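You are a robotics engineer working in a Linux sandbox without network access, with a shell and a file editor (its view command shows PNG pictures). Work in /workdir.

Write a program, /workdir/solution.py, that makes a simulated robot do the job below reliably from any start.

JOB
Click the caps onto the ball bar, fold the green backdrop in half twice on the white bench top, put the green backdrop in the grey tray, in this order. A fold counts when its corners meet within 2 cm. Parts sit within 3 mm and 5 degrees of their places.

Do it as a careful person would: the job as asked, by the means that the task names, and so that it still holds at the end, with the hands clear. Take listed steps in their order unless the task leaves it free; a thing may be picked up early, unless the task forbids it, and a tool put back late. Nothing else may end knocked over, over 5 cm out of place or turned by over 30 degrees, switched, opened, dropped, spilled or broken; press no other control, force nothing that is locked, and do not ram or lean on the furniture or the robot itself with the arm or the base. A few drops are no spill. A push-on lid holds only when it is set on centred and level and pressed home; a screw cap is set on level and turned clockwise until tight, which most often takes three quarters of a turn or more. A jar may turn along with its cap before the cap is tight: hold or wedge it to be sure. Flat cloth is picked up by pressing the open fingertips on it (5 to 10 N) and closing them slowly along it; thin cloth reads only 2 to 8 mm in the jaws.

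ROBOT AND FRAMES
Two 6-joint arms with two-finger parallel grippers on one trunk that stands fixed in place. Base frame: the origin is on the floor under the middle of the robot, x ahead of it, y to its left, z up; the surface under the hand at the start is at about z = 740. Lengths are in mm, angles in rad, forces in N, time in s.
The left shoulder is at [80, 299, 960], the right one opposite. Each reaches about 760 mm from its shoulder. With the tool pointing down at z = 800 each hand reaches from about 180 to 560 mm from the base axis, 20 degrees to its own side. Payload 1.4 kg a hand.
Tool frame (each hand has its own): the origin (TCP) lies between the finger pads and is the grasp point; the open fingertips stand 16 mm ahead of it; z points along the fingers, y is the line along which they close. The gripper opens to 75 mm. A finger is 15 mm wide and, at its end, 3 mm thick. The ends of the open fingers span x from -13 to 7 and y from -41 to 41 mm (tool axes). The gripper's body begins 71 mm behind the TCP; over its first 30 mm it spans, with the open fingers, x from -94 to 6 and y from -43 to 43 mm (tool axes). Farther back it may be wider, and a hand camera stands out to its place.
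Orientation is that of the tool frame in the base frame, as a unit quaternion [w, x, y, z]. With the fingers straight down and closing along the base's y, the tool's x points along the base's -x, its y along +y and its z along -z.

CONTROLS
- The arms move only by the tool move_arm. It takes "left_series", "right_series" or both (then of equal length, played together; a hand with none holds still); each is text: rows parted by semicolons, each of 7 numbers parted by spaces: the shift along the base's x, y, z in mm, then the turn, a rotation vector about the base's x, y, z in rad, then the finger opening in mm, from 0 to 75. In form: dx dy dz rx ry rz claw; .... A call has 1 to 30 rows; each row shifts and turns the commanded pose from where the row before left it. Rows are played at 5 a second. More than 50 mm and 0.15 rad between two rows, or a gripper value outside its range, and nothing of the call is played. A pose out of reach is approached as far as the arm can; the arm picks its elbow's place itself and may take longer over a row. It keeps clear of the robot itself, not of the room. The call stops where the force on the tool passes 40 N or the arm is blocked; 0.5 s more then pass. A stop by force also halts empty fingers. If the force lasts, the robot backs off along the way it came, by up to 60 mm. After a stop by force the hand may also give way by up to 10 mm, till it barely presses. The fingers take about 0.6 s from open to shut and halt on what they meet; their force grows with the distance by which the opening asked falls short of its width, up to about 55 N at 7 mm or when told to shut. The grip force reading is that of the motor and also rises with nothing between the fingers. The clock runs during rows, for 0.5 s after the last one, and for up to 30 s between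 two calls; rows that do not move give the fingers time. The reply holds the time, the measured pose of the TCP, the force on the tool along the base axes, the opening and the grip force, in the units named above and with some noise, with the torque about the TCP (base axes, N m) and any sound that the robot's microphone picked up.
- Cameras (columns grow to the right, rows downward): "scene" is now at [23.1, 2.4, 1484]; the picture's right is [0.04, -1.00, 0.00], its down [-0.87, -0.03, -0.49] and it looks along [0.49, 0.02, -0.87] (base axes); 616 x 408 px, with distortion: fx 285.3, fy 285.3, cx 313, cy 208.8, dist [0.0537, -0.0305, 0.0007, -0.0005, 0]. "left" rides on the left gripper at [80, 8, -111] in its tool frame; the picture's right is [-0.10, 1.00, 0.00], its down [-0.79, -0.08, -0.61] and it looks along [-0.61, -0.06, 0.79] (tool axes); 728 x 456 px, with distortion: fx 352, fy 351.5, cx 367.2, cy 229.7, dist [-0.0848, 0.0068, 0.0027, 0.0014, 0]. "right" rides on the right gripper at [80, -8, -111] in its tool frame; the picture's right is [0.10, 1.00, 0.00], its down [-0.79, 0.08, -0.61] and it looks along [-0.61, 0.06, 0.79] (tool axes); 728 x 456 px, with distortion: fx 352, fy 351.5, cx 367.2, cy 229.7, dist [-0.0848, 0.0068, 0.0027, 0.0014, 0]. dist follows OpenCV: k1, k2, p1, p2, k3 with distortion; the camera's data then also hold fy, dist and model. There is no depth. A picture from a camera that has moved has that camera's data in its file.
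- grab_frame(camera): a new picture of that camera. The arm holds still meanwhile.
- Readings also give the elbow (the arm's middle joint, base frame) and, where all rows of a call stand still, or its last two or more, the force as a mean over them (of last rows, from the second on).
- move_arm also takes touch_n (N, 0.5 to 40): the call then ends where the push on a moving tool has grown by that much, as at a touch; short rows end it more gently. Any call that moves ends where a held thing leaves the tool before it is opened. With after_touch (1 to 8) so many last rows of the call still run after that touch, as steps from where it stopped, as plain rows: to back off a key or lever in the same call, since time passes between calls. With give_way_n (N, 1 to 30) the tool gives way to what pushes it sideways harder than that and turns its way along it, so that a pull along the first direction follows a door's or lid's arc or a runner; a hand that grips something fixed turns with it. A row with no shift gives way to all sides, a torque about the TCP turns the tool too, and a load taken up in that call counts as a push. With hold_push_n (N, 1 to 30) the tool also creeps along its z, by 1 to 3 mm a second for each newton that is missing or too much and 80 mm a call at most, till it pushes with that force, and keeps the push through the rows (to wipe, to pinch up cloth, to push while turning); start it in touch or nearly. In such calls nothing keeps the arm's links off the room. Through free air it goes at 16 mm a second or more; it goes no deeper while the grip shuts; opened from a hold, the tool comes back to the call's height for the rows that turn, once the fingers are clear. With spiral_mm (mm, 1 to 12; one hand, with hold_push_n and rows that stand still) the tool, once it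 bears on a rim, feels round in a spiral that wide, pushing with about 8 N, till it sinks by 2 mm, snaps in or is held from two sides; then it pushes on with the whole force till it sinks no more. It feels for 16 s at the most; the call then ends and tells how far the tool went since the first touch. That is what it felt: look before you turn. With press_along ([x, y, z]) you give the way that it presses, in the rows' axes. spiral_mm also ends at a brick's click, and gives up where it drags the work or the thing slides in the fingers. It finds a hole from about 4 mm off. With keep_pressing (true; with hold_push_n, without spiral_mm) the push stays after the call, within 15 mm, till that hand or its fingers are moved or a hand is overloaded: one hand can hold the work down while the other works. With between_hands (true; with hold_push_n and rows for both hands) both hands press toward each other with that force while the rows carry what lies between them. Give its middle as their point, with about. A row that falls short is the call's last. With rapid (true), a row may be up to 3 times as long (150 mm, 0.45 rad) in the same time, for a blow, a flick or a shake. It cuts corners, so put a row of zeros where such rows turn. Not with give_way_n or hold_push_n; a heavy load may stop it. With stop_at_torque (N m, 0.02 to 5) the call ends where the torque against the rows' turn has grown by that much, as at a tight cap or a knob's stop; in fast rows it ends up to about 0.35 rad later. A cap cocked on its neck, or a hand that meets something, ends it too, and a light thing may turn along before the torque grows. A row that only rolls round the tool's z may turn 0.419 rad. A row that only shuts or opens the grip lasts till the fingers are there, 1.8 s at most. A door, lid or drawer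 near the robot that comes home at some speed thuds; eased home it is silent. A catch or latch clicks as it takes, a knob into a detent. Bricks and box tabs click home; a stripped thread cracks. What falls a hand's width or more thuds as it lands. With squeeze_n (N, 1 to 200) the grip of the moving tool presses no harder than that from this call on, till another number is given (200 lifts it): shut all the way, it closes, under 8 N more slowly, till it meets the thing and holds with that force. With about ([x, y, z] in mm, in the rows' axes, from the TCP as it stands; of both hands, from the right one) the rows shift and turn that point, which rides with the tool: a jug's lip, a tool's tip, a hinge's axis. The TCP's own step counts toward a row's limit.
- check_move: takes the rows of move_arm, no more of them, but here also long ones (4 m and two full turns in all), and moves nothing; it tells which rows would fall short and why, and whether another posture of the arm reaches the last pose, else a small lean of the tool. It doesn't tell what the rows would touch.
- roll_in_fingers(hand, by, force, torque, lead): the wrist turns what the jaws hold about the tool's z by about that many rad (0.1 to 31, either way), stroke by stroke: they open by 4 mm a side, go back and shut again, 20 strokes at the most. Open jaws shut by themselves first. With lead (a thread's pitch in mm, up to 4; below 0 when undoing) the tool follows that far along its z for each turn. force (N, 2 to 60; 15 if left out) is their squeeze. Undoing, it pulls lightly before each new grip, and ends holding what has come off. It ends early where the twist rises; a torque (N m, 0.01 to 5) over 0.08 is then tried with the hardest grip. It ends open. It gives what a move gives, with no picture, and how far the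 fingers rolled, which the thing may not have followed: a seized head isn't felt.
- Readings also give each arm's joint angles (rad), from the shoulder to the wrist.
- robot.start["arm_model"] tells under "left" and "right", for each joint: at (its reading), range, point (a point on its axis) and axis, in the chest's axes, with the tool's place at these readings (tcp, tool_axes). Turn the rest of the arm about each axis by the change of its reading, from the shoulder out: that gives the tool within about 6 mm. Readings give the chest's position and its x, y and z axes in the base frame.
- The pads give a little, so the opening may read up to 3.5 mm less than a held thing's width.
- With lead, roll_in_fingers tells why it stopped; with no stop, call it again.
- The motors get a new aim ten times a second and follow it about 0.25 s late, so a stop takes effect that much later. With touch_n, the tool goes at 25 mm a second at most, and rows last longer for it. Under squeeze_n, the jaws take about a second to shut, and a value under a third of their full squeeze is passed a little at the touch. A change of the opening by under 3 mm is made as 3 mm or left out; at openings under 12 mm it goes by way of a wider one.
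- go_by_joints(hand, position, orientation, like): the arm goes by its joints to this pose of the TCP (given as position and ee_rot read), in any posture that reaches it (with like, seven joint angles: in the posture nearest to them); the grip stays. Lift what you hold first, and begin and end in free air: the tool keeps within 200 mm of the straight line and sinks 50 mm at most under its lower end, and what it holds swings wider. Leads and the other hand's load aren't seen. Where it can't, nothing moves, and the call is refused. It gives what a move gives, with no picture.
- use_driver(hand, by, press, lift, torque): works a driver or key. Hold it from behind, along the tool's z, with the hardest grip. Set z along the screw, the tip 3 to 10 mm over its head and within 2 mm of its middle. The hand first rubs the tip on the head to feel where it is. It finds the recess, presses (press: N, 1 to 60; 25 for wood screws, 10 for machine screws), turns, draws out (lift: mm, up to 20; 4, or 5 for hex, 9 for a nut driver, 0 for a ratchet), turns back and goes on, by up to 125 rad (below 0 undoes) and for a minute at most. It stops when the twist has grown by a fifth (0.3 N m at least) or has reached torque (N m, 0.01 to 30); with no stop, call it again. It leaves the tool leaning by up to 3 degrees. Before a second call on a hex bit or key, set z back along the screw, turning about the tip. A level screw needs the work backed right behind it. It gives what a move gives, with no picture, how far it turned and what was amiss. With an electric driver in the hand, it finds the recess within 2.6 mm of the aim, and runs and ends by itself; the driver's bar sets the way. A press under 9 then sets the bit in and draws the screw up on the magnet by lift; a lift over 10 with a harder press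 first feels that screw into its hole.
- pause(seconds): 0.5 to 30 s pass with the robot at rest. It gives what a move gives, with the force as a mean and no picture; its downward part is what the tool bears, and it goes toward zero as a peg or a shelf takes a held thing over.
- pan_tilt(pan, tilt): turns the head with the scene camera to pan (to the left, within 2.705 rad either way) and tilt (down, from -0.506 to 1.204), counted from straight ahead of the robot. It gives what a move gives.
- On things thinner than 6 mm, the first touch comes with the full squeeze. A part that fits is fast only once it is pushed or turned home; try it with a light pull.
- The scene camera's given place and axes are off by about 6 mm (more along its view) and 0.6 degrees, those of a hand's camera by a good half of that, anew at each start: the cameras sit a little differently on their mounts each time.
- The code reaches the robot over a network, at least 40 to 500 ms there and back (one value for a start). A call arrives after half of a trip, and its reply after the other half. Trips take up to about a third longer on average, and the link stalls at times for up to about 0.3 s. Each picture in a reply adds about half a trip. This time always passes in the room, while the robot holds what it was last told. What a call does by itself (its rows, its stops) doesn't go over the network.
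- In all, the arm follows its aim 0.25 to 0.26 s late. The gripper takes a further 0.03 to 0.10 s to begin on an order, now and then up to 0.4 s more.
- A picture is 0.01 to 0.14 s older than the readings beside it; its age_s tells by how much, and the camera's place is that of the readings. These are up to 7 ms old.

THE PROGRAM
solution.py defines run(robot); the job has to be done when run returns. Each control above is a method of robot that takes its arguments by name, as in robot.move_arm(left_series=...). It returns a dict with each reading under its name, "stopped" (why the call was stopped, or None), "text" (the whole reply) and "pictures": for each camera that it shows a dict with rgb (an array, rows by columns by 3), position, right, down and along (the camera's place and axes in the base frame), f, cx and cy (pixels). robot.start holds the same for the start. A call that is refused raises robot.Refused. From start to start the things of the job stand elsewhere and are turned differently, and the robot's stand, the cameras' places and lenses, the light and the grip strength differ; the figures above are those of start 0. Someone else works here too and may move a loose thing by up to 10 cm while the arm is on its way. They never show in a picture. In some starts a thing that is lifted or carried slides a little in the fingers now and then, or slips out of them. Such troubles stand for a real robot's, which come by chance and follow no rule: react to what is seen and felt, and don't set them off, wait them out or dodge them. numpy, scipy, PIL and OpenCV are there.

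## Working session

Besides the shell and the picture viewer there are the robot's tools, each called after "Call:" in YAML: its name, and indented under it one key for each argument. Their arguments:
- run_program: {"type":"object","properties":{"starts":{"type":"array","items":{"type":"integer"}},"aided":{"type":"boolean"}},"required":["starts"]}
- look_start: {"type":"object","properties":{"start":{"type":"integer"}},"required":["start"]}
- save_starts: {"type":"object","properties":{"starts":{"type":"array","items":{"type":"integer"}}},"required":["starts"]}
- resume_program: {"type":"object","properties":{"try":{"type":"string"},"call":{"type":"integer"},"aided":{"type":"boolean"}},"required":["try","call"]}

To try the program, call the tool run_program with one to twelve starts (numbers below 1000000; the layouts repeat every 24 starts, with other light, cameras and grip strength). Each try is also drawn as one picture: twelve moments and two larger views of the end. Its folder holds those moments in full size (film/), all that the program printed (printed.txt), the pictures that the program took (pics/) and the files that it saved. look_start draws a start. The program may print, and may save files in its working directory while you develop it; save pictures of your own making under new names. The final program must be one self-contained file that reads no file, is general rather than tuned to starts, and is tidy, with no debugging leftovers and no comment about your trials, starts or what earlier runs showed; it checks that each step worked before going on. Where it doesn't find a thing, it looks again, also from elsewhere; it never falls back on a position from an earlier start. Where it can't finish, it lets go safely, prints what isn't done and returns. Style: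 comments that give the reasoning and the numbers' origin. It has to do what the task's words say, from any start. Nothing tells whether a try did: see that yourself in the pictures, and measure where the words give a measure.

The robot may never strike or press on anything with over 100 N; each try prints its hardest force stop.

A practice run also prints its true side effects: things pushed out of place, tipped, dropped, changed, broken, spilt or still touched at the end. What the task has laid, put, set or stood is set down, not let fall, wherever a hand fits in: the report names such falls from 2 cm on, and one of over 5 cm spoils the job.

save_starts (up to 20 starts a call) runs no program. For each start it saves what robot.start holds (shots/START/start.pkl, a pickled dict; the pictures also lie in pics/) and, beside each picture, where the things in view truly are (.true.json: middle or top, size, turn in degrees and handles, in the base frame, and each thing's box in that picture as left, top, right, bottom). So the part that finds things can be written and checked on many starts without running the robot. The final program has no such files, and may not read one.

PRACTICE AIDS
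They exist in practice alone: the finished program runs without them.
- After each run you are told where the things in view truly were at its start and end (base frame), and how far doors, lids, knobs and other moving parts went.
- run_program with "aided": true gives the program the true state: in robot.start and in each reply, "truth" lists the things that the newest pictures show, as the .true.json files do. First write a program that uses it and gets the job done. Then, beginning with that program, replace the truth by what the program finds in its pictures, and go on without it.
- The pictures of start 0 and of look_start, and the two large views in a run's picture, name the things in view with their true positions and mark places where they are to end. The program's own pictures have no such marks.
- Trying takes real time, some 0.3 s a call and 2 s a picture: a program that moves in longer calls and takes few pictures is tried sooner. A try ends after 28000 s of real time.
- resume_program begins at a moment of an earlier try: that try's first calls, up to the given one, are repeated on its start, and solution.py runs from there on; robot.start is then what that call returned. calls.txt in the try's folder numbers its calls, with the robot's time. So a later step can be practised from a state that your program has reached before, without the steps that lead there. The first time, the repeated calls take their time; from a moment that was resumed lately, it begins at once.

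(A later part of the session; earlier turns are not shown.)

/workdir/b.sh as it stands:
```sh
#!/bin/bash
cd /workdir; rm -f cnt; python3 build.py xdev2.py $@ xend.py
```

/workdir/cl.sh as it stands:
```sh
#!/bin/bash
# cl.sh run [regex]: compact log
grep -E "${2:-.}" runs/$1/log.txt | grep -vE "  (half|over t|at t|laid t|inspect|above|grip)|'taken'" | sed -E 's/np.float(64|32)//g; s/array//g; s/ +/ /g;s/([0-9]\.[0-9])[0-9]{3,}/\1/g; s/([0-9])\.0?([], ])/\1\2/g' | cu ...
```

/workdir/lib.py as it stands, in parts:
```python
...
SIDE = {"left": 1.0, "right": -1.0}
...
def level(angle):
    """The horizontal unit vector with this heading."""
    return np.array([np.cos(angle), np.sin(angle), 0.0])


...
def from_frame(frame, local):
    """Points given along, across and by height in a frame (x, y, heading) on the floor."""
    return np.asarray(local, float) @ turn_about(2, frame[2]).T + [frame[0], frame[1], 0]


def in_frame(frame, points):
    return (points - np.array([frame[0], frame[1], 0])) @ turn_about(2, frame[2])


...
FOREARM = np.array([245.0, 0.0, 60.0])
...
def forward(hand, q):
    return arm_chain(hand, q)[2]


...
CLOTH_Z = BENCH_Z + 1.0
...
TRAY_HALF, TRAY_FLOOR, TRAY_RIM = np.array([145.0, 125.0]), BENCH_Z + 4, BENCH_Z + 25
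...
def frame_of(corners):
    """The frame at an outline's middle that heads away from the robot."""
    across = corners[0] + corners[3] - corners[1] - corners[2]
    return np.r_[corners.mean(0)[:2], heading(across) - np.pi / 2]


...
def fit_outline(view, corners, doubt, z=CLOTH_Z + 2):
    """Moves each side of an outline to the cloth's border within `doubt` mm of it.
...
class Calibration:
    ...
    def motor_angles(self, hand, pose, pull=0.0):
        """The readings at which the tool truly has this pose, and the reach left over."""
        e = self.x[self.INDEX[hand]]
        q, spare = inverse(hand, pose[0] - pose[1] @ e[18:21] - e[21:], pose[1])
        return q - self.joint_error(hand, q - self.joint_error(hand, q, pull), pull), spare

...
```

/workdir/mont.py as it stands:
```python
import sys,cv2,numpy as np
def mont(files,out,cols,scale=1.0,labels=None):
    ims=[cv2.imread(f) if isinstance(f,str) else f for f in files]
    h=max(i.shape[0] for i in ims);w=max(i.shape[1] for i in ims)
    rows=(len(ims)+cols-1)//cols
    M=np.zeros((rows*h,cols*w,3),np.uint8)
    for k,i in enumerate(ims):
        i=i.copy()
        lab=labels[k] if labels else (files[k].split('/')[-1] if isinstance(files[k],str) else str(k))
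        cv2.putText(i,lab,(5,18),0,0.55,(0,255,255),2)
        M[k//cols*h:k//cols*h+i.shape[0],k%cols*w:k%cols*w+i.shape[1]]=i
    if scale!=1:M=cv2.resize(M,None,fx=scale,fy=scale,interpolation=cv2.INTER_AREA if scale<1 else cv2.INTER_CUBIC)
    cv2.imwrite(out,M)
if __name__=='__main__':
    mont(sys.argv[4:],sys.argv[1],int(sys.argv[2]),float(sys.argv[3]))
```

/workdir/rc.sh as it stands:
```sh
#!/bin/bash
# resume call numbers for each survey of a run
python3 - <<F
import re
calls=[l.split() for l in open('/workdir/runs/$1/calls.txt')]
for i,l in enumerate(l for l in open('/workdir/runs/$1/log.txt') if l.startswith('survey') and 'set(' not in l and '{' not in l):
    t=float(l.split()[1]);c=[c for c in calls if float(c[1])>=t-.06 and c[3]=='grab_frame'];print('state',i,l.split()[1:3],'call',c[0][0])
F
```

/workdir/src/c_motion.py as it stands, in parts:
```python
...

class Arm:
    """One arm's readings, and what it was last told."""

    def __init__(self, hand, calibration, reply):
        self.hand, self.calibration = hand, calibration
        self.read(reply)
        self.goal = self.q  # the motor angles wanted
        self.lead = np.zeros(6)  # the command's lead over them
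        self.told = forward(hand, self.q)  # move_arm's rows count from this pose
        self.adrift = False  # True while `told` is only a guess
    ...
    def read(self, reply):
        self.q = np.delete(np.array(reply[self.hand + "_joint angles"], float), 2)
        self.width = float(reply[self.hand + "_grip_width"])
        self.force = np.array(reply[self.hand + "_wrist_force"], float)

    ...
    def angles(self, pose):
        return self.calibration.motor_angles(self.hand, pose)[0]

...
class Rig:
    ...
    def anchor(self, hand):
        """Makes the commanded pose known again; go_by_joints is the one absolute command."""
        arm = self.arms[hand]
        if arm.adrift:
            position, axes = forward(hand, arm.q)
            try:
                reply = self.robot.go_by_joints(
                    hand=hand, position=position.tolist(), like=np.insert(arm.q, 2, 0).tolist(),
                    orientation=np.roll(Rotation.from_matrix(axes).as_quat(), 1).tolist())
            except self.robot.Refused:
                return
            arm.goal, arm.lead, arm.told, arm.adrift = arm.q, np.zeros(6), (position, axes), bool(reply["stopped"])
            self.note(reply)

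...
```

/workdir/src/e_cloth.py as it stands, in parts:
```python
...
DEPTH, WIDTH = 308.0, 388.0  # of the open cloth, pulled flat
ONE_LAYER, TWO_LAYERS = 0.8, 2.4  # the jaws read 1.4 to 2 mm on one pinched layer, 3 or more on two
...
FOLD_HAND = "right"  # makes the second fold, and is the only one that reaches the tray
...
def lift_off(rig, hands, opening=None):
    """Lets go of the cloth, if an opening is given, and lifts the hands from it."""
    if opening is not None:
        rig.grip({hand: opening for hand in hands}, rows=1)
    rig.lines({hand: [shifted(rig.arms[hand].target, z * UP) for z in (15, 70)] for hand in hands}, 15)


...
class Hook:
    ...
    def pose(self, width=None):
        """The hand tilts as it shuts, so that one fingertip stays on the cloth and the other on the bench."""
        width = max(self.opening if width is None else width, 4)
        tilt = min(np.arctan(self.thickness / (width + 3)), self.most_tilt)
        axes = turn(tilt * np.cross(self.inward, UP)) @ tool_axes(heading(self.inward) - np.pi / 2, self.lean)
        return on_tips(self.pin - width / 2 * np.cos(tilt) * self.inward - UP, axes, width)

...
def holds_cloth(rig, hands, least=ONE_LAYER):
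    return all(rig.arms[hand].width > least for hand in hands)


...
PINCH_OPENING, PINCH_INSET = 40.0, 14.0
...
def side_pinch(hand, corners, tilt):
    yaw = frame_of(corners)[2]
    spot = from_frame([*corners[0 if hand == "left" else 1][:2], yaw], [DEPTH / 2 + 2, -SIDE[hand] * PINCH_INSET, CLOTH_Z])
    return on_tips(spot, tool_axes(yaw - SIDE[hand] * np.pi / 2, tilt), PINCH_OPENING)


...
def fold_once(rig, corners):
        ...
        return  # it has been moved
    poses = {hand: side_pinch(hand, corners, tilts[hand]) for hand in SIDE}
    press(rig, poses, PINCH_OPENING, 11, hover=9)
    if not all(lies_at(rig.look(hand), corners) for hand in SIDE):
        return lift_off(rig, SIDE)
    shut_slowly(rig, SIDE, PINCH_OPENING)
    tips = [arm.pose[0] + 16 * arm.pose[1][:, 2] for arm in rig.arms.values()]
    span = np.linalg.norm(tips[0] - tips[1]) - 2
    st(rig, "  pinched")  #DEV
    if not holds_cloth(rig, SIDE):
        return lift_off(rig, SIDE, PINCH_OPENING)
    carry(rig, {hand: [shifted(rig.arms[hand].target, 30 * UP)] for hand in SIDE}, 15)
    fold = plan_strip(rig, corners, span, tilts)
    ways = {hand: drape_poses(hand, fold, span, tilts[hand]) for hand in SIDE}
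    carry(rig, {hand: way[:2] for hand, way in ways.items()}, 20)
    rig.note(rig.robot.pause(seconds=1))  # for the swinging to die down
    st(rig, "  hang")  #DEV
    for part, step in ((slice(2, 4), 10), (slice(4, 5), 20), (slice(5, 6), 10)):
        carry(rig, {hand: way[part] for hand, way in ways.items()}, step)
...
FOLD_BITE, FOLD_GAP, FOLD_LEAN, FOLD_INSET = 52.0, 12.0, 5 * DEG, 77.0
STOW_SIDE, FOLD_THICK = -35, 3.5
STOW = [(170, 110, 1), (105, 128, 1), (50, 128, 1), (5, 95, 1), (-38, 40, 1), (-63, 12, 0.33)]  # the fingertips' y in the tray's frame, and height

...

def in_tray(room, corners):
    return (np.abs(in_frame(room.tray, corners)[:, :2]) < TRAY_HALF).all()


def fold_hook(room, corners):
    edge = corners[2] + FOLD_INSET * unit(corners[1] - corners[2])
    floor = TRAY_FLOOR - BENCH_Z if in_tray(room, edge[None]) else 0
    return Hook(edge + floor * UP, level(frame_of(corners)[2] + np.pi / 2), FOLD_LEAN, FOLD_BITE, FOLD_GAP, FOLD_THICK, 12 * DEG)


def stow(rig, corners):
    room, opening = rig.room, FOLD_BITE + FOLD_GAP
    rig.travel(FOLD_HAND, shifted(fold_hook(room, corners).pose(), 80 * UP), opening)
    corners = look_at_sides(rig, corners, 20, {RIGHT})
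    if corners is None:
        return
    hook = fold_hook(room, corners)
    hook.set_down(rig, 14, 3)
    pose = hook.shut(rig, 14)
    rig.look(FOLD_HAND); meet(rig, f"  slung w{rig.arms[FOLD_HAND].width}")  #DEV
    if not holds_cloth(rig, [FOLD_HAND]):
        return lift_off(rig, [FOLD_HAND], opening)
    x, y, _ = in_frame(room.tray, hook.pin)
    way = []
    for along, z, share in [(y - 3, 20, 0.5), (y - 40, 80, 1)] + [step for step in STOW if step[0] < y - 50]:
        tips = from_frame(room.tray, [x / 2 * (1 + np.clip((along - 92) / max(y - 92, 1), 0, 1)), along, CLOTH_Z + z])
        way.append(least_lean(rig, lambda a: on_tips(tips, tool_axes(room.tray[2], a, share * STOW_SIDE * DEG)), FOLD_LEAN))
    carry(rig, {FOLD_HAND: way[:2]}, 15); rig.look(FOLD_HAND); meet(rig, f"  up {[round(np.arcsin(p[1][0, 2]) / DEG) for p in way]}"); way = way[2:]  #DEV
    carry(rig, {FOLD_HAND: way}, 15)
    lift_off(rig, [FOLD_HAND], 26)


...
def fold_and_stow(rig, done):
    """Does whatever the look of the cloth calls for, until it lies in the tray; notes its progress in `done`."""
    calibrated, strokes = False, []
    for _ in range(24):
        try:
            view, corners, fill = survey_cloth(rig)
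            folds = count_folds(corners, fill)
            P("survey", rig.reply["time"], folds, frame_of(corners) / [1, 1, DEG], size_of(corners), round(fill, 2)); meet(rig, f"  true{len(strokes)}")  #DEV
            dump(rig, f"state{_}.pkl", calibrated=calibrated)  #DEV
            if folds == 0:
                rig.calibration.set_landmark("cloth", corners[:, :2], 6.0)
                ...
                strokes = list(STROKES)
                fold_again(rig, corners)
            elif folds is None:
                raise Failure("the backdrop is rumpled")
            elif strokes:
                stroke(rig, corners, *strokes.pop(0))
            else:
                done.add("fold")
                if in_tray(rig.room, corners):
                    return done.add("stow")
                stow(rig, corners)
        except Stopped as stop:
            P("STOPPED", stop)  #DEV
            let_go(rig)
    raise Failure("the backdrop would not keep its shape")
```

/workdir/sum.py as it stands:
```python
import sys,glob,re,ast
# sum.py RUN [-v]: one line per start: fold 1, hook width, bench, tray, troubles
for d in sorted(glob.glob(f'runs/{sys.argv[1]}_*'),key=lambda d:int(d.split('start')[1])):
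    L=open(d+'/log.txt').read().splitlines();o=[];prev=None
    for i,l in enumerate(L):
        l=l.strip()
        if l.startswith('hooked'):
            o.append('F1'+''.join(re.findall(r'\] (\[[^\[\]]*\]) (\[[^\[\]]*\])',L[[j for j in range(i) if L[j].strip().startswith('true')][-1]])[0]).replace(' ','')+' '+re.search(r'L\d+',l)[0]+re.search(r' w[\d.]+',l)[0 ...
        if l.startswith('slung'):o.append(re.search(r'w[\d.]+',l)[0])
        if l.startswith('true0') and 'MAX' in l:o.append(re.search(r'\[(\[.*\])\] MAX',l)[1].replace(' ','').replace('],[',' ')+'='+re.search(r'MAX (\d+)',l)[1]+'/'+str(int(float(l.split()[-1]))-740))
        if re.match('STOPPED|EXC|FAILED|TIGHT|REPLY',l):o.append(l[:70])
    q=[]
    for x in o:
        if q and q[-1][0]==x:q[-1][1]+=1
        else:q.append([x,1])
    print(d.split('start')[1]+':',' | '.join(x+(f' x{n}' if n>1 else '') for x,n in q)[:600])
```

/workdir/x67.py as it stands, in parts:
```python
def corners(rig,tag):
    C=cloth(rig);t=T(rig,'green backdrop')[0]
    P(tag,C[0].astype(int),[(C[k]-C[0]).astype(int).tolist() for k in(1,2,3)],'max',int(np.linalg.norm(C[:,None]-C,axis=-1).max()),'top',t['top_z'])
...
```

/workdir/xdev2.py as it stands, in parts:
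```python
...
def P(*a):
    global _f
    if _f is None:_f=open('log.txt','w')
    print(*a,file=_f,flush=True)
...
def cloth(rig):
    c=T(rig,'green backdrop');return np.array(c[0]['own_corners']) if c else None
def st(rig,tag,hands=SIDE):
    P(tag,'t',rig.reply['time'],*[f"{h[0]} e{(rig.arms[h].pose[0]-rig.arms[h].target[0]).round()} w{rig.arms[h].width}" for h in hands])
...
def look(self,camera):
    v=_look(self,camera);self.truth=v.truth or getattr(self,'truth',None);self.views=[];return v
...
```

```bash
cd /workdir; sed -n '/^def inverse/,/^class\|^# ---/p' src/a_base.py | head -50; grep -n "JOINT_LOW\|JOINT_HIGH" src/*.py | cut -c1-160; sed -n '/def motor_angles/,/^    def [a-z]*(/p' src/b_vision.py src/a_base.py | head -24;  sed -n '/def ease/,/^$/p' src/b_zroom.py
```

```text
def inverse(hand, position, axes):
    """Elbow-up joint angles for one pose or many, and the reach left over (mm)."""
    s = SIDE[hand]
    w = position - axes @ HAND_LINK - arm_root(hand)
    azimuth = np.arctan2(w[..., 1], w[..., 0])
    c, n = np.cos(azimuth)[..., None], np.sin(azimuth)[..., None]
    outward = c * axes[..., 0, :] + n * axes[..., 1, :]
    sideways = c * axes[..., 1, :] - n * axes[..., 0, :]
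    yaw = np.arcsin(np.clip(sideways[..., 2], -1, 1))
    roll = np.arctan2(sideways[..., 0], sideways[..., 1])
    pitch = np.pi / 2 + np.arctan2(-outward[..., 2], -axes[..., 2, 2])
    u = np.hypot(w[..., 0], w[..., 1]) - 20 - WRIST_LINK * np.cos(pitch)
    v = w[..., 2] + WRIST_LINK * np.sin(pitch)
    a, b = UPPER_ARM, np.linalg.norm(FOREARM)
    bend = np.arccos(np.clip((u * u + v * v - a * a - b * b) / (2 * a * b), -1, 1))
    shoulder = np.arctan2(u, v) - np.arctan2(b * np.sin(bend), a + b * np.cos(bend))
    elbow = bend + np.arctan2(FOREARM[2], FOREARM[0])
    q = [-s * azimuth, shoulder, elbow, pitch - shoulder - elbow + np.pi / 2, np.pi / 2 + s * yaw, -s * roll]
    return np.stack(q, -1), a + b - np.hypot(u, v)
src/a_base.py:102:JOINT_LOW = np.array([-2.583, -1.536, 0.035, -1.536, 0.22, -2.059])
src/a_base.py:103:JOINT_HIGH = np.array([3.019, 2.059, 2.75, 1.536, 2.92, 2.059])
src/b_zroom.py:117:        rating = np.minimum(spare, 100 * np.minimum(q - JOINT_LOW, JOINT_HIGH - q).min(-1))
src/c_motion.py:203:                a, b = (np.clip(arm.angles(shifted(p, h * UP)), JOINT_LOW + 0.03, JOINT_HIGH - 0.03)
    def motor_angles(self, hand, pose, pull=0.0):
        """The readings at which the tool truly has this pose, and the reach left over."""
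        e = self.x[self.INDEX[hand]]
        q, spare = inverse(hand, pose[0] - pose[1] @ e[18:21] - e[21:], pose[1])
        return q - self.joint_error(hand, q - self.joint_error(hand, q, pull), pull), spare

    def camera_pose(self, view, x=None):
        if view.camera == "scene":
            e = (self.x if x is None else x)[self.INDEX["scene"]]
            position, axes = view.read_pose
            return position + axes @ e[:3], axes @ turn(e[3:])
        position, axes = self.tool_pose(view.camera, view.q, view.pull, x)
        offset, facing = self.mount[view.camera]
        return position + axes @ offset, axes @ facing

    def local_problem(self, view, landmark):
        """The view's unknowns are its camera's pose and one landmark: their slopes and spread."""
        pose = self.camera_pose(view)
        used = np.r_[self.INDEX[view.camera], self.INDEX[landmark]]

        def local(values):
            x = self.x.copy()
            x[used] = values
            position, axes = self.camera_pose(view, x)
    def ease(self, hand, pose, opening, **spared):
        """For many poses, the least of: clearance, reach left over, and joint travel left (100 to a rad)."""
        q, spare = self.calibration.motor_angles(hand, pose)
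        rating = np.minimum(spare, 100 * np.minimum(q - JOINT_LOW, JOINT_HIGH - q).min(-1))
        some = rating > 0
        rating[some] = np.minimum(rating[some], self.clearance(hand, (pose[0][some], pose[1][some]), opening, **spared))
        return rating
```

```bash
cd /workdir; grep -n "^FOREARM\|^UPPER_ARM\|TRAY_[A-Z]* *=\|TRAY_[A-Z]*,.*=" src/*.py; python3 - <<'E'
s=open('src/c_motion.py').read()
s=s.replace('''class Arm:
''','''def unstretched(q):
    """These motor angles, with the elbow bent by 0.2 rad at least: from a straight arm, the
    robot may bend it the wrong way and get stuck. That costs under 3 mm of reach."""
    lack = np.maximum(0.2 + np.arctan2(FOREARM[2], FOREARM[0]) - q[..., 2:3], 0)
    return q + lack * [0, -0.5, 1, -0.5, 0, 0]


class Arm:
''')
s=s.replace("return self.calibration.motor_angles(self.hand, pose)[0]","return unstretched(self.calibration.motor_angles(self.hand, pose)[0])")
s=s.replace('''            position, axes = forward(hand, arm.q)
''','''            q = unstretched(arm.q)
            position, axes = forward(hand, q)
''').replace("like=np.insert(arm.q, 2, 0)","like=np.insert(q, 2, 0)").replace("= arm.q, np.zeros(6), (position, axes), bool","= q, np.zeros(6), (position, axes), bool")
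open('src/c_motion.py','w').write(s)
E
d=runs/195_start2; ls $d/pics/*right.png | sort -V | sed -n '8,22p' | tr '\n' ' '; W=150 ./cl.sh 195_start2 "hooked|turn|down|true|slung| up|press right" | sed -n '5,20p'
```

```text
src/a_base.py:97:UPPER_ARM = 264.0
src/a_base.py:98:FOREARM = np.array([245.0, 0.0, 60.0])
src/b_vision.py:356:TRAY_HALF, TRAY_FLOOR, TRAY_RIM = np.array([145.0, 125.0]), BENCH_Z + 4, BENCH_Z + 25
runs/195_start2/pics/081_right.png runs/195_start2/pics/084_right.png runs/195_start2/pics/088_right.png runs/195_start2/pics/097_right.png runs/195_start2/pics/106_right.png runs/195_start2/pics/131_right.png runs/195_start2/pics/142_right.png runs/195_start2/pics/146_right.png runs/195_start2/pics/148_right.png runs/195_start2/pics/150_right.png runs/195_start2/pics/198_right.png runs/195_start2/pics/206_right.png runs/195_start2/pics/208_right.png runs/195_start2/pics/219_right.png runs/195_start2/pics/226_right.png  press right [-3.3 -1.2 1.5] [-0.3 0.6 0.2] 19.1
 hooked L8 draw20 r10 miss-0.5 w4 [[529, 257], [464, -115]] [1, -6, 2] [-7, 6, 9] top 788.0
 turn x-14 y-229 rot2 [[520, 132], [457, -132]] [0, -7, 2] [-6, 7, 9] top 953.0
 down [11, 14, 15, 15] [520, 137, 741] [[-14, -73, 16], [-24, -68, 20], [1, -6, 2]] MAX 76 top 772.0
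 true3 [520, 137, 741] [[7, -13, 9], [-1, 3, 11], [1, -6, 2]] MAX 18 top 768.0
 press right [-4.8 -2.9 -2.8] [-0.7 0.7 0.2] 10.0
 true2 [527, 125, 741] [[8, -15, 8], [-1, 4, 7], [1, -6, 2]] MAX 21 top 768.0
 press right [-2.1 -5.1 -2.2] [-0.7 0.4 -0.1] 8.7
 true1 [535, 113, 741] [[4, -12, 7], [0, 5, 7], [1, -6, 2]] MAX 17 top 767.0
 press right [-3.5 -2.9 -0.9] [-0.6 0.3 0.1] 11.2
 true0 [545, 102, 741] [[4, -11, 8], [0, 5, 6], [2, -6, 2]] MAX 16 top 767.0
 press right [-2.8 -1.2 0.2] [-0.8 -0.2 0.2] 19.0
 slung w4 [546, 101, 741] [[2, -12, 8], [-2, 4, 8], [1, -6, 2]] MAX 16 top 775.0
 up [16, 27, 23, 19, 14, 9, 7, 6] [562, 23, 741] [[3, -9, 6], [-1, 4, 6], [1, -6, 2]] MAX 13 top 857.0
 true0 [593, -189, 745] [[6, -22, 8], [1, -6, 6], [3, -14, 2]] MAX 24 top 772.0
 true0 [593, -189, 745] [[6, -22, 8], [1, -6, 6], [3, -14, 2]] MAX 24 top 772.0
```

```bash
cd /workdir; d=runs/195_start2/pics; python3 mont.py v/a.png 3 0.55 $d/146_right.png $d/148_right.png $d/150_right.png $d/198_right.png $d/206_right.png $d/208_right.png; ./rc.sh 195_start2 | head -8
```

```text
state 0 ['55.6', '0'] call 32
state 1 ['192.9', '1'] call 106
state 2 ['237.0', '2'] call 132
state 3 ['258.7', '2'] call 143
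state 4 ['281.5', '2'] call 155
state 5 ['304.0', '2'] call 167
state 6 ['346.4', '2'] call 186
state 7 ['357.2', '2'] call 193
```

View /workdir/v/a.png

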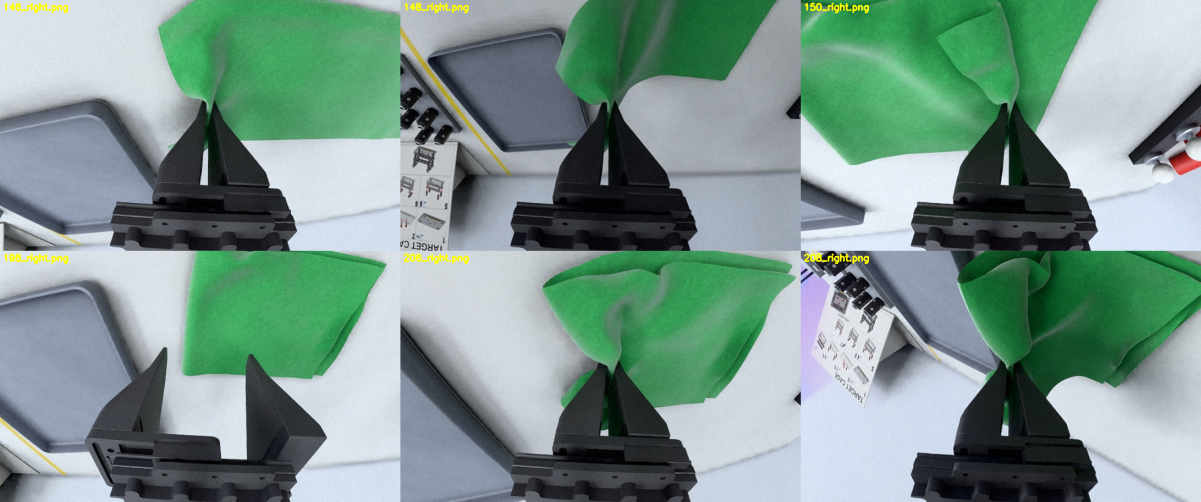

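```bash
cd /workdir; python3 - <<'E'
s=open('src/e_cloth.py').read()
s=s.replace("STOW_SIDE, FOLD_THICK = -35, 3.5","STOW_SIDE, FOLD_THICK = -35, 4.7")
s=s.replace("(50, 128, 1), (5, 95, 1), (-38, 40, 1), (-63, 12, 0.33)]","(55, 128, 1), (12, 95, 1), (-30, 40, 1), (-55, 12, 0.33)]")
s=s.replace('''def in_tray(room, corners):
    return (np.abs(in_frame(room.tray, corners)[:, :2]) < TRAY_HALF).all()
''','''def in_tray(room, view, corners):
    """Whether all of an outline is seen through the tray's opening."""
    eye = view.pose[0]
    at_rim = eye + (corners - eye) * (eye[2] - TRAY_RIM) / (eye[2] - CLOTH_Z)
    return (np.abs(in_frame(room.tray, at_rim)[:, :2]) < TRAY_HALF + 5).all()
''')
s=s.replace("if in_tray(room, edge[None]) else 0","if in_frame(room.tray, edge)[1] < TRAY_HALF[1] else 0")
s=s.replace("if in_tray(rig.room, corners):","if in_tray(rig.room, view, corners):")
s=s.replace('''    yaw = frame_of(corners)[2]
    spot = from_frame([*corners[0 if hand == "left" else 1][:2], yaw], [DEPTH / 2 + 2, -SIDE[hand] * PINCH_INSET, CLOTH_Z])
''','''    yaw = frame_of(corners)[2]
    spot = from_frame([*corners[[0, 3] if hand == "left" else [1, 2], :2].mean(0), yaw], [0, -SIDE[hand] * PINCH_INSET, CLOTH_Z])
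''')
s=s.replace('''    st(rig, "  pinched")  #DEV
''','''    st(rig, "  pinched")  #DEV
    pinch_log(rig, corners, tips)  #DEV
''')
s=s.replace('''def stow(rig, corners):''','''def stow(rig, corners, least):''').replace('''    if not holds_cloth(rig, [FOLD_HAND]):
        return lift_off(rig, [FOLD_HAND], opening)
    x, y, _''','''    if not holds_cloth(rig, [FOLD_HAND], least):
        return lift_off(rig, [FOLD_HAND], opening)
    x, y, _''')
s=s.replace("                stow(rig, corners)\n","                stows += 1\n                stow(rig, corners, 5.5 if stows < 3 else ONE_LAYER)\n").replace("calibrated, strokes = False, []","calibrated, strokes, stows = False, [], 0")
open('src/e_cloth.py','w').write(s)
E
cat >> xdev2.py <<'E'
def pinch_log(rig,corners,tips):
    vs=[rig.look(h) for h in SIDE];C=cloth(rig)
    if C is None:return
    u=level(frame_of(corners)[2]);o=[]
    for (a,b),t,v in zip(((0,3),(1,2)),tips,vs):
        f,seen=fit_outline(v,corners+np.outer([1,1,-1,-1],14*u),14)
        o.append((round(((C[a]+C[b])/2-t)@u,1),round(((C[a]+C[b])/2-(corners[a]+corners[b])/2)@u,1),round(((f[a]+f[b])/2-t)@u,1),sorted(seen)))
    P('  asym',o)
E
sed -i "s/if re.match('STOPPED/if l.startswith('asym'):o.append(re.sub(r'np.float64|[() ]','',l))\n        if re.match('STOPPED/" sum.py
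./b.sh
```

```text
(no output)
```

Call:
run_program:
  starts: [2,9,12,14,16,17,18,19]
  aided: true

```text
start 2: the program ran to its end; ended at 752 s after 400 calls; force stops 1, the hardest at 40 N; side effects: none; picture: runs/197_start2/film.png
truly, at the start (base frame, mm): sphere cap middle [546.0, 408.0, 759.0], turned -100.0 degrees; sphere cap middle [461.0, 504.0, 759.0], turned 75.0 degrees; sphere cap middle [641.0, 464.0, 759.0], turned -38.0 degrees; sphere cap middle [444.0, 432.0, 759.0], turned -157.0 degrees; green backdrop middle [492.0, 82.0, 741.0], its own corners [[313.0, 247.0, 741.0], [368.0, -129.0, 741.0], [673.0, -83.0, 741.0], [615.0, 291.0, 742.0]], 99% lying open; white bench top top [598.0, -245.0, 740.0], turned -90.0 degrees; tray top [565.0, -274.0, 744.0], turned -85.0 degrees; ball bar middle [483.0, 340.0, 771.0], turned -90.0 degrees
truly, at the end (base frame, mm): sphere cap middle [448.0, 340.0, 783.0], turned 103.0 degrees; sphere cap middle [378.0, 339.0, 783.0], turned 92.0 degrees; sphere cap middle [518.0, 340.0, 783.0], turned -103.0 degrees; sphere cap middle [588.0, 340.0, 783.0], turned -115.0 degrees; green backdrop middle [539.0, -274.0, 749.0], its own corners [[605.0, -180.0, 745.0], [610.0, -185.0, 753.0], [608.0, -176.0, 750.0], [605.0, -183.0, 747.0]], 25% lying open; white bench top top [598.0, -245.0, 740.0], turned -90.0 degrees; tray top [565.0, -274.0, 744.0], turned -85.0 degrees; ball bar middle [483.0, 340.0, 771.0], turned -90.0 degrees; hexagon post middle [451.0, -496.0, 776.0], turned -90.0 degrees; hexagon post middle [509.0, -496.0, 776.0], turned -90.0 degrees; grey tray middle [565.0, -274.0, 752.0], turned -85.0 degrees

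start 9: the program ran to its end; ended at 643 s after 369 calls; force stops 0; side effects: none; picture: runs/197_start9/film.png
truly, at the start (base frame, mm): sphere cap middle [479.0, 461.0, 759.0], turned -106.0 degrees; sphere cap middle [410.0, 474.0, 759.0], turned -73.0 degrees; sphere cap middle [641.0, 430.0, 759.0], turned 80.0 degrees; sphere cap middle [327.0, 423.0, 759.0], turned 62.0 degrees; green backdrop middle [524.0, 84.0, 741.0], its own corners [[344.0, 247.0, 741.0], [402.0, -128.0, 741.0], [706.0, -79.0, 741.0], [645.0, 294.0, 742.0]], 99% lying open; white bench top top [548.0, -245.0, 740.0], turned -90.0 degrees; tray top [513.0, -323.0, 744.0], turned -87.0 degrees; ball bar middle [433.0, 340.0, 771.0], turned -90.0 degrees
truly, at the end (base frame, mm): sphere cap middle [398.0, 340.0, 783.0], turned 95.0 degrees; sphere cap middle [468.0, 340.0, 783.0], turned -106.0 degrees; sphere cap middle [328.0, 340.0, 783.0], turned 105.0 degrees; sphere cap middle [538.0, 340.0, 783.0], turned -89.0 degrees; green backdrop middle [484.0, -319.0, 750.0], its own corners [[509.0, -216.0, 745.0], [541.0, -225.0, 767.0], [538.0, -212.0, 747.0], [539.0, -227.0, 745.0]], 24% lying open; white bench top top [548.0, -245.0, 740.0], turned -90.0 degrees; tray top [513.0, -323.0, 744.0], turned -87.0 degrees; ball bar middle [433.0, 340.0, 771.0], turned -90.0 degrees; grey tray middle [513.0, -323.0, 752.0], turned -87.0 degrees; hexagon post middle [401.0, -496.0, 776.0], turned -90.0 degrees; hexagon post middle [459.0, -496.0, 776.0], turned -90.0 degrees; hexagon post middle [517.0, -496.0, 776.0], turned -90.0 degrees

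start 12: the program ran to its end; ended at 886 s after 433 calls; force stops 0; side effects: none; picture: runs/197_start12/film.png
truly, at the start (base frame, mm): sphere cap middle [311.0, 491.0, 759.0], turned -34.0 degrees; sphere cap middle [412.0, 504.0, 759.0], turned -173.0 degrees; sphere cap middle [715.0, 315.0, 759.0], turned 50.0 degrees; sphere cap middle [403.0, 431.0, 759.0], turned -46.0 degrees; green backdrop middle [441.0, 65.0, 741.0], its own corners [[277.0, 244.0, 741.0], [300.0, -135.0, 741.0], [607.0, -114.0, 741.0], [581.0, 263.0, 742.0]], 99% lying open; white bench top top [548.0, -245.0, 740.0], turned -90.0 degrees; tray top [549.0, -313.0, 744.0], turned -99.0 degrees; ball bar middle [433.0, 340.0, 771.0], turned -90.0 degrees
truly, at the end (base frame, mm): sphere cap middle [398.0, 340.0, 783.0], turned -75.0 degrees; sphere cap middle [468.0, 340.0, 783.0], turned 97.0 degrees; sphere cap middle [328.0, 340.0, 783.0], turned 167.0 degrees; sphere cap middle [538.0, 340.0, 783.0], turned 61.0 degrees; green backdrop middle [465.0, -299.0, 753.0], its own corners [[546.0, -212.0, 745.0], [546.0, -236.0, 756.0], [544.0, -209.0, 750.0], [544.0, -220.0, 747.0]], 23% lying open; white bench top top [548.0, -245.0, 740.0], turned -90.0 degrees; tray top [549.0, -313.0, 744.0], turned -99.0 degrees; ball bar middle [433.0, 340.0, 771.0], turned -90.0 degrees; hexagon post middle [401.0, -496.0, 776.0], turned -90.0 degrees; hexagon post middle [459.0, -496.0, 776.0], turned -90.0 degrees; grey tray middle [549.0, -313.0, 752.0], turned -99.0 degrees; hexagon post middle [517.0, -496.0, 776.0], turned -90.0 degrees

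start 14: the program ran to its end; ended at 671 s after 403 calls; force stops 0; side effects: none; picture: runs/197_start14/film.png
truly, at the start (base frame, mm): sphere cap middle [348.0, 418.0, 759.0], turned 40.0 degrees; sphere cap middle [507.0, 416.0, 759.0], turned -142.0 degrees; sphere cap middle [647.0, 445.0, 759.0], turned -14.0 degrees; sphere cap middle [434.0, 502.0, 759.0], turned 154.0 degrees; green backdrop middle [552.0, 63.0, 741.0], its own corners [[372.0, 226.0, 741.0], [430.0, -149.0, 741.0], [734.0, -100.0, 741.0], [673.0, 273.0, 742.0]], 99% lying open; white bench top top [598.0, -245.0, 740.0], turned -90.0 degrees; tray top [507.0, -312.0, 744.0], turned -95.0 degrees; ball bar middle [483.0, 340.0, 771.0], turned -90.0 degrees; grey tray middle [507.0, -312.0, 752.0], turned -95.0 degrees
truly, at the end (base frame, mm): sphere cap middle [448.0, 340.0, 783.0], turned 101.0 degrees; sphere cap middle [518.0, 340.0, 783.0], turned 112.0 degrees; sphere cap middle [378.0, 340.0, 783.0], turned 75.0 degrees; sphere cap middle [588.0, 340.0, 783.0], turned -99.0 degrees; green backdrop middle [460.0, -302.0, 750.0], its own corners [[531.0, -200.0, 745.0], [533.0, -226.0, 759.0], [529.0, -202.0, 751.0], [532.0, -217.0, 747.0]], 25% lying open; white bench top top [598.0, -245.0, 740.0], turned -90.0 degrees; tray top [507.0, -312.0, 744.0], turned -95.0 degrees; ball bar middle [483.0, 340.0, 771.0], turned -90.0 degrees; grey tray middle [507.0, -312.0, 752.0], turned -95.0 degrees; hexagon post middle [451.0, -496.0, 776.0], turned -90.0 degrees; hexagon post middle [509.0, -496.0, 776.0], turned -90.0 degrees

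start 16: the program ran to its end; ended at 515 s after 303 calls; force stops 0; side effects: none; picture: runs/197_start16/film.png
truly, at the start (base frame, mm): sphere cap middle [461.0, 491.0, 759.0], turned -159.0 degrees; sphere cap middle [387.0, 483.0, 759.0], turned 9.0 degrees; sphere cap middle [443.0, 409.0, 759.0], turned 5.0 degrees; sphere cap middle [593.0, 415.0, 759.0], turned 107.0 degrees; green backdrop middle [504.0, 84.0, 741.0], its own corners [[342.0, 265.0, 741.0], [361.0, -114.0, 741.0], [668.0, -97.0, 741.0], [646.0, 281.0, 742.0]], 99% lying open; white bench top top [598.0, -245.0, 740.0], turned -90.0 degrees; tray top [548.0, -310.0, 744.0], turned -82.0 degrees; ball bar middle [483.0, 340.0, 771.0], turned -90.0 degrees
truly, at the end (base frame, mm): sphere cap middle [448.0, 341.0, 783.0], turned 105.0 degrees; sphere cap middle [518.0, 340.0, 783.0], turned -120.0 degrees; sphere cap middle [588.0, 340.0, 783.0], turned -146.0 degrees; sphere cap middle [378.0, 341.0, 783.0], turned 109.0 degrees; green backdrop middle [505.0, -317.0, 749.0], its own corners [[562.0, -207.0, 745.0], [570.0, -235.0, 755.0], [560.0, -210.0, 750.0], [565.0, -218.0, 747.0]], 26% lying open; white bench top top [598.0, -245.0, 740.0], turned -90.0 degrees; tray top [548.0, -310.0, 744.0], turned -82.0 degrees; ball bar middle [483.0, 341.0, 771.0], turned -90.0 degrees; hexagon post middle [451.0, -496.0, 776.0], turned -90.0 degrees; grey tray middle [548.0, -310.0, 752.0], turned -82.0 degrees; hexagon post middle [509.0, -496.0, 776.0], turned -90.0 degrees

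start 17: the program ran to its end; ended at 736 s after 376 calls; force stops 0; side effects: none; picture: runs/197_start17/film.png
truly, at the start (base frame, mm): sphere cap middle [508.0, 433.0, 759.0], turned -56.0 degrees; sphere cap middle [333.0, 426.0, 759.0], turned -16.0 degrees; sphere cap middle [365.0, 503.0, 759.0], turned -76.0 degrees; sphere cap middle [437.0, 438.0, 759.0], turned -80.0 degrees; green backdrop middle [439.0, 61.0, 741.0], its own corners [[267.0, 233.0, 741.0], [306.0, -145.0, 741.0], [612.0, -111.0, 741.0], [570.0, 265.0, 742.0]], 99% lying open; white bench top top [498.0, -245.0, 740.0], turned -90.0 degrees; tray top [390.0, -287.0, 744.0], turned -96.0 degrees; ball bar middle [383.0, 340.0, 771.0], turned -90.0 degrees; grey tray middle [390.0, -287.0, 752.0], turned -96.0 degrees
truly, at the end (base frame, mm): sphere cap middle [418.0, 340.0, 783.0], turned -72.0 degrees; sphere cap middle [348.0, 340.0, 783.0], turned -74.0 degrees; sphere cap middle [278.0, 340.0, 783.0], turned -64.0 degrees; sphere cap middle [488.0, 340.0, 783.0], turned -93.0 degrees; green backdrop middle [423.0, -274.0, 749.0], its own corners [[505.0, -192.0, 745.0], [507.0, -202.0, 754.0], [507.0, -182.0, 753.0], [504.0, -196.0, 747.0]], 25% lying open; white bench top top [498.0, -245.0, 740.0], turned -90.0 degrees; tray top [390.0, -287.0, 744.0], turned -96.0 degrees; ball bar middle [383.0, 340.0, 771.0], turned -90.0 degrees; grey tray middle [390.0, -287.0, 752.0], turned -96.0 degrees; hexagon post middle [409.0, -496.0, 776.0], turned -90.0 degrees; hexagon post middle [351.0, -496.0, 776.0], turned -90.0 degrees; hexagon post middle [467.0, -496.0, 776.0], turned -90.0 degrees; hexagon post middle [525.0, -496.0, 776.0], turned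 -90.0 degrees

start 18: the program ran to its end; ended at 620 s after 371 calls; force stops 0; side effects: none; picture: runs/197_start18/film.png
truly, at the start (base frame, mm): sphere cap middle [361.0, 476.0, 759.0], turned -163.0 degrees; sphere cap middle [566.0, 517.0, 759.0], turned -25.0 degrees; sphere cap middle [460.0, 465.0, 759.0], turned -28.0 degrees; sphere cap middle [412.0, 550.0, 759.0], turned -141.0 degrees; green backdrop middle [544.0, 105.0, 741.0], its own corners [[374.0, 279.0, 741.0], [409.0, -99.0, 741.0], [715.0, -69.0, 741.0], [677.0, 307.0, 742.0]], 99% lying open; white bench top top [598.0, -195.0, 740.0], turned -90.0 degrees; tray top [554.0, -236.0, 744.0], turned -95.0 degrees; ball bar middle [483.0, 390.0, 771.0], turned -90.0 degrees
truly, at the end (base frame, mm): sphere cap middle [588.0, 390.0, 783.0], turned -104.0 degrees; sphere cap middle [378.0, 390.0, 783.0], turned 48.0 degrees; sphere cap middle [448.0, 390.0, 783.0], turned -97.0 degrees; sphere cap middle [518.0, 390.0, 783.0], turned -91.0 degrees; green backdrop middle [496.0, -222.0, 748.0], its own corners [[562.0, -127.0, 745.0], [555.0, -157.0, 768.0], [567.0, -138.0, 752.0], [585.0, -131.0, 746.0]], 27% lying open; white bench top top [598.0, -195.0, 740.0], turned -90.0 degrees; tray top [553.0, -233.0, 744.0], turned -96.0 degrees; hexagon post middle [451.0, -446.0, 776.0], turned -90.0 degrees; hexagon post middle [509.0, -446.0, 776.0], turned -90.0 degrees; ball bar middle [483.0, 390.0, 771.0], turned -90.0 degrees; hexagon post middle [451.0, -504.0, 776.0], turned -90.0 degrees; grey tray middle [553.0, -233.0, 752.0], turned -96.0 degrees; hexagon post middle [567.0, -446.0, 776.0], turned -90.0 degrees; hexagon post middle [509.0,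 -504.0, 776.0], turned -90.0 degrees

start 19: the program ran to its end; ended at 829 s after 474 calls; force stops 0; side effects: none; picture: runs/197_start19/film.png
truly, at the start (base frame, mm): sphere cap middle [404.0, 438.0, 759.0], turned 81.0 degrees; sphere cap middle [676.0, 289.0, 759.0], turned -82.0 degrees; sphere cap middle [561.0, 446.0, 759.0], turned 6.0 degrees; sphere cap middle [535.0, 361.0, 759.0], turned -132.0 degrees; green backdrop middle [486.0, 23.0, 741.0], its own corners [[292.0, 169.0, 741.0], [384.0, -199.0, 741.0], [682.0, -123.0, 741.0], [587.0, 243.0, 742.0]], 99% lying open; white bench top top [548.0, -295.0, 740.0], turned -90.0 degrees; tray top [502.0, -354.0, 744.0], turned -78.0 degrees; ball bar middle [433.0, 290.0, 771.0], turned -90.0 degrees
truly, at the end (base frame, mm): sphere cap middle [538.0, 289.0, 783.0], turned -99.0 degrees; sphere cap middle [328.0, 290.0, 783.0], turned -130.0 degrees; sphere cap middle [398.0, 290.0, 783.0], turned -75.0 degrees; sphere cap middle [468.0, 290.0, 783.0], turned -135.0 degrees; green backdrop middle [498.0, -347.0, 749.0], its own corners [[520.0, -238.0, 745.0], [564.0, -254.0, 752.0], [548.0, -229.0, 748.0], [551.0, -246.0, 745.0]], 27% lying open; white bench top top [548.0, -295.0, 740.0], turned -90.0 degrees; tray top [502.0, -354.0, 744.0], turned -78.0 degrees; ball bar middle [433.0, 290.0, 771.0], turned -90.0 degrees; grey tray middle [502.0, -354.0, 752.0], turned -78.0 degrees; hexagon post middle [401.0, -546.0, 776.0], turned -90.0 degrees
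```

```bash
cd /workdir; python3 sum.py 197
```

```text
2: REPLY 97.6 ['heard: snap'] | REPLY 306.2 ['heard: snap'] | REPLY 364.0 ['heard: snap', 'stopped in row 3 (left hand): the force o | REPLY 459.8 ['heard: snap'] | asym[1.7,1.9,-0.7,[0,2,3],4.1,3.1,-0.9,[0,1,2]] | F1[0,-2,2][0,2,1] L12 w3.0 | [6,-11,8 3,1,6 0,-2,2]=14/23 | w6.3 | [5,-5,8 3,4,5 0,-3,2]=10/31
9: REPLY 106.3 ['heard: snap'] | REPLY 205.8 ['heard: snap'] | REPLY 254.2 ['heard: snap'] | REPLY 343.5 ['heard: snap'] | asym[6.6,4.6,-0.5,[0,2,3],-4.8,-6.7,3.5,[0,1]] | F1[26,-6,1][14,-2,5] L0 w3.0 | [25,-11,23 29,2,1 25,-11,0]=35/24 | w8.5 | [32,-9,22 29,4,2 30,-11,0]=39/31
12: REPLY 297.1 ['heard: snap'] | REPLY 355.5 ['heard: snap'] | REPLY 419.1 ['heard: snap'] | REPLY 522.2 ['heard: snap'] | asym[0.8,3.5,-0.9,[0,2,3],5.4,2.4,1.1,[0,1,2]] | F1[-1,-2,2][2,2,1] L0 w3.4 | [-1,-6,8 2,8,7 -2,-5,2]=14/28 | w3.4 | [-3,-8,9 1,10,6 -2,-5,2]=18/32 | w8.7 | [0,-24,11 -2,3,5 -2,-8,2]=27/51
14: REPLY 157.3 ['heard: snap'] | REPLY 251.7 ['heard: snap'] | REPLY 299.8 ['heard: snap'] | REPLY 389.0 ['heard: snap'] | asym[3.9,2.0,0.1,[0,2,3],3.8,1.3,0.5,[0,1,2]] | F1[-1,-3,2][0,3,2] L4 w3.2 | [-1,-11,12 -2,9,5 -1,-5,2]=21/29 | w7.8 | [2,-26,14 -2,-2,6 1,-17,2]=29/38
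16: REPLY 104.3 ['heard: snap', 'stopped in row 4 (left hand): the arm was | REPLY 154.6 ['heard: snap'] | REPLY 200.4 ['heard: snap'] | REPLY 253.0 ['heard: snap'] | asym[6.3,4.5,0.0,[0,2,3],4.9,4.3,0.2,[0,1,2]] | F1[-2,-1,2][1,2,1] L0 w3.1 | [1,-13,9 4,7,5 -2,-4,2]=20/30 | w8.2 | [8,-28,10 -2,-3,5 3,-11,2]=30/33
17: REPLY 246.8 ['heard: snap'] | REPLY 351.6 ['heard: snap'] | REPLY 403.6 ['heard: snap'] | REPLY 450.4 ['heard: snap'] | asym[5.0,3.4,-0.4,[0,2,3],4.3,2.0,-0.1,[0,1,2]] | F1[0,-3,2][-1,2,2] L4 w3.4 | [4,-3,9 3,12,6 0,-4,2]=16/27 | w9.9 | [2,-10,9 2,10,8 -1,-4,2]=20/32
18: REPLY 95.3 ['heard: snap'] | REPLY 146.8 ['heard: snap'] | REPLY 239.6 ['heard: snap'] | REPLY 333.7 ['heard: snap'] | asym[4.3,2.4,-0.6,[0,2,3],4.4,1.5,-0.5,[0,1,2]] | F1[25,-1,1][1,0,2] L4 w2.9 | [-9,-13,25 -2,7,7 25,-1,1]=43/26 | w7.9 | [-7,-30,23 5,-11,7 23,-4,1]=45/35
19: REPLY 99.2 ['heard: snap'] | REPLY 197.0 ['heard: snap'] | REPLY 481.1 ['heard: snap'] | REPLY 532.2 ['heard: snap'] | asym[14.0,7.0,8.5,[0,2,3],5.9,5.3,0.6,[0,1,2]] | F1[27,-12,0][-2,-9,1] L0 w7.9 | F1[27,-14,0][-3,-8,0] L0 w3.1 | [31,-20,7 28,6,0 25,-18,0]=37/31 | w7.4 | [44,-16,7 28,9,3 31,-8,0]=47/37
```

```bash
cd /workdir; for r in 176 177 178; do W=110 ./cl.sh $(basename runs/${r}_*) "start|shut|up |end"; done; python3 - <<'E'
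import cv2,glob,numpy as np,re
ims=[]
for s in (9,18,19,14):
    d=f'runs/197_start{s}';best=None
    for f in sorted(glob.glob(d+'/pics/*right.png'),key=lambda f:int(f.split('/')[-1].split('_')[0])):pass
    for f in sorted(glob.glob(d+'/pics/*scene.png'),key=lambda f:int(f.split('/')[-1].split('_')[0])):
        im=cv2.imread(f);b,g,r=cv2.split(im.astype(int));m=(g-np.maximum(r,b)>30).astype(np.uint8)
        n,l,st,c=cv2.connectedComponentsWithStats(m)
        if n<2:continue
        k=1+st[1:,4].argmax()
        if st[k,2]>2.1*st[k,3] and st[k,4]>3000:
            ims.append(cv2.resize(cv2.getRectSubPix(im,(150,70),tuple(c[k].astype(float))),None,fx=4,fy=4,interpolation=cv2.INTER_CUBIC));break
cv2.imwrite('v/a.png',np.vstack([np.hstack(ims[:2]),np.hstack((ims+ims)[2:4])]));print(len(ims))
E
```

```text
start [523, 65, 741] [[1, -12, 10], [0, 6, 6], [0, -4, 2]] MAX 18 top 768.0
shut 6.2 [512, 73, 742] [[10, -16, 25], [8, -7, 34], [1, -2, 8]] MAX 35 top 780.0
up 4.8 24 [503, 53, 756] [[16, -24, 29], [14, -16, 40], [3, -1, 12]] MAX 45 top 798.0
up 4.8 16 [535, -430, 918] [[30, -32, 25], [29, -24, 38], [8, -2, 15]] MAX 53 top 969.0
up 4.8 10 [527, -358, 822] [[35, -25, 24], [35, -17, 36], [12, 0, 16]] MAX 53 top 884.0
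up 4.8 10 [547, -259, 745] [[14, -12, 22], [16, -2, 26], [4, -2, 0]] MAX 30 top 796.0
end [552, -259, 745] [[12, -8, 16], [11, 8, 8], [5, -2, 2]] MAX 21 top 784.0
start [502, 74, 741] [[-11, -11, 9], [-7, 0, 4], [-1, -4, 2]] MAX 17 top 768.0
shut 7.7 [492, 77, 741] [[-12, -26, 32], [-5, -9, 26], [0, -3, 9]] MAX 42 top 773.0
up 6.7 18 [487, 65, 742] [[-6, -26, 39], [1, -14, 37], [0, -1, 8]] MAX 47 top 783.0
up 6.7 10 [501, -448, 916] [[12, -41, 25], [15, -24, 28], [7, -5, 8]] MAX 49 top 953.0
up 6.7 10 [496, -377, 825] [[14, -40, 32], [22, -35, 34], [10, -3, 13]] MAX 53 top 867.0
up 6.7 10 [513, -285, 745] [[-4, -17, 20], [3, -9, 20], [3, -3, 1]] MAX 26 top 780.0
end [516, -285, 745] [[1, -18, 10], [0, -5, 12], [3, -3, 2]] MAX 20 top 778.0
start [550, -13, 741] [[-3, -10, 10], [-2, 8, 3], [0, -3, 2]] MAX 19 top 770.0
shut 8.6 [534, -21, 741] [[4, -18, 28], [-4, 6, 19], [1, -3, 8]] MAX 33 top 774.0
up 7.8 6 [535, -21, 747] [[6, -20, 36], [-5, 7, 24], [1, -2, 9]] MAX 41 top 789.0
up 7.8 34 [589, -554, 956] [[-17, -59, 20], [-13, -1, 22], [-1, -4, 11]] MAX 64 top 978.0
up 7.6 11 [587, -478, 840] [[7, -31, 36], [-8, 7, 24], [1, -1, 12]] MAX 48 top 876.0
up 7.6 11 [567, -363, 745] [[20, -24, 40], [2, 2, 31], [12, -5, 20]] MAX 50 top 786.0
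end [580, -356, 745] [[6, -10, 12], [-2, 7, 4], [4, -5, 1]] MAX 20 top 773.0
3
```

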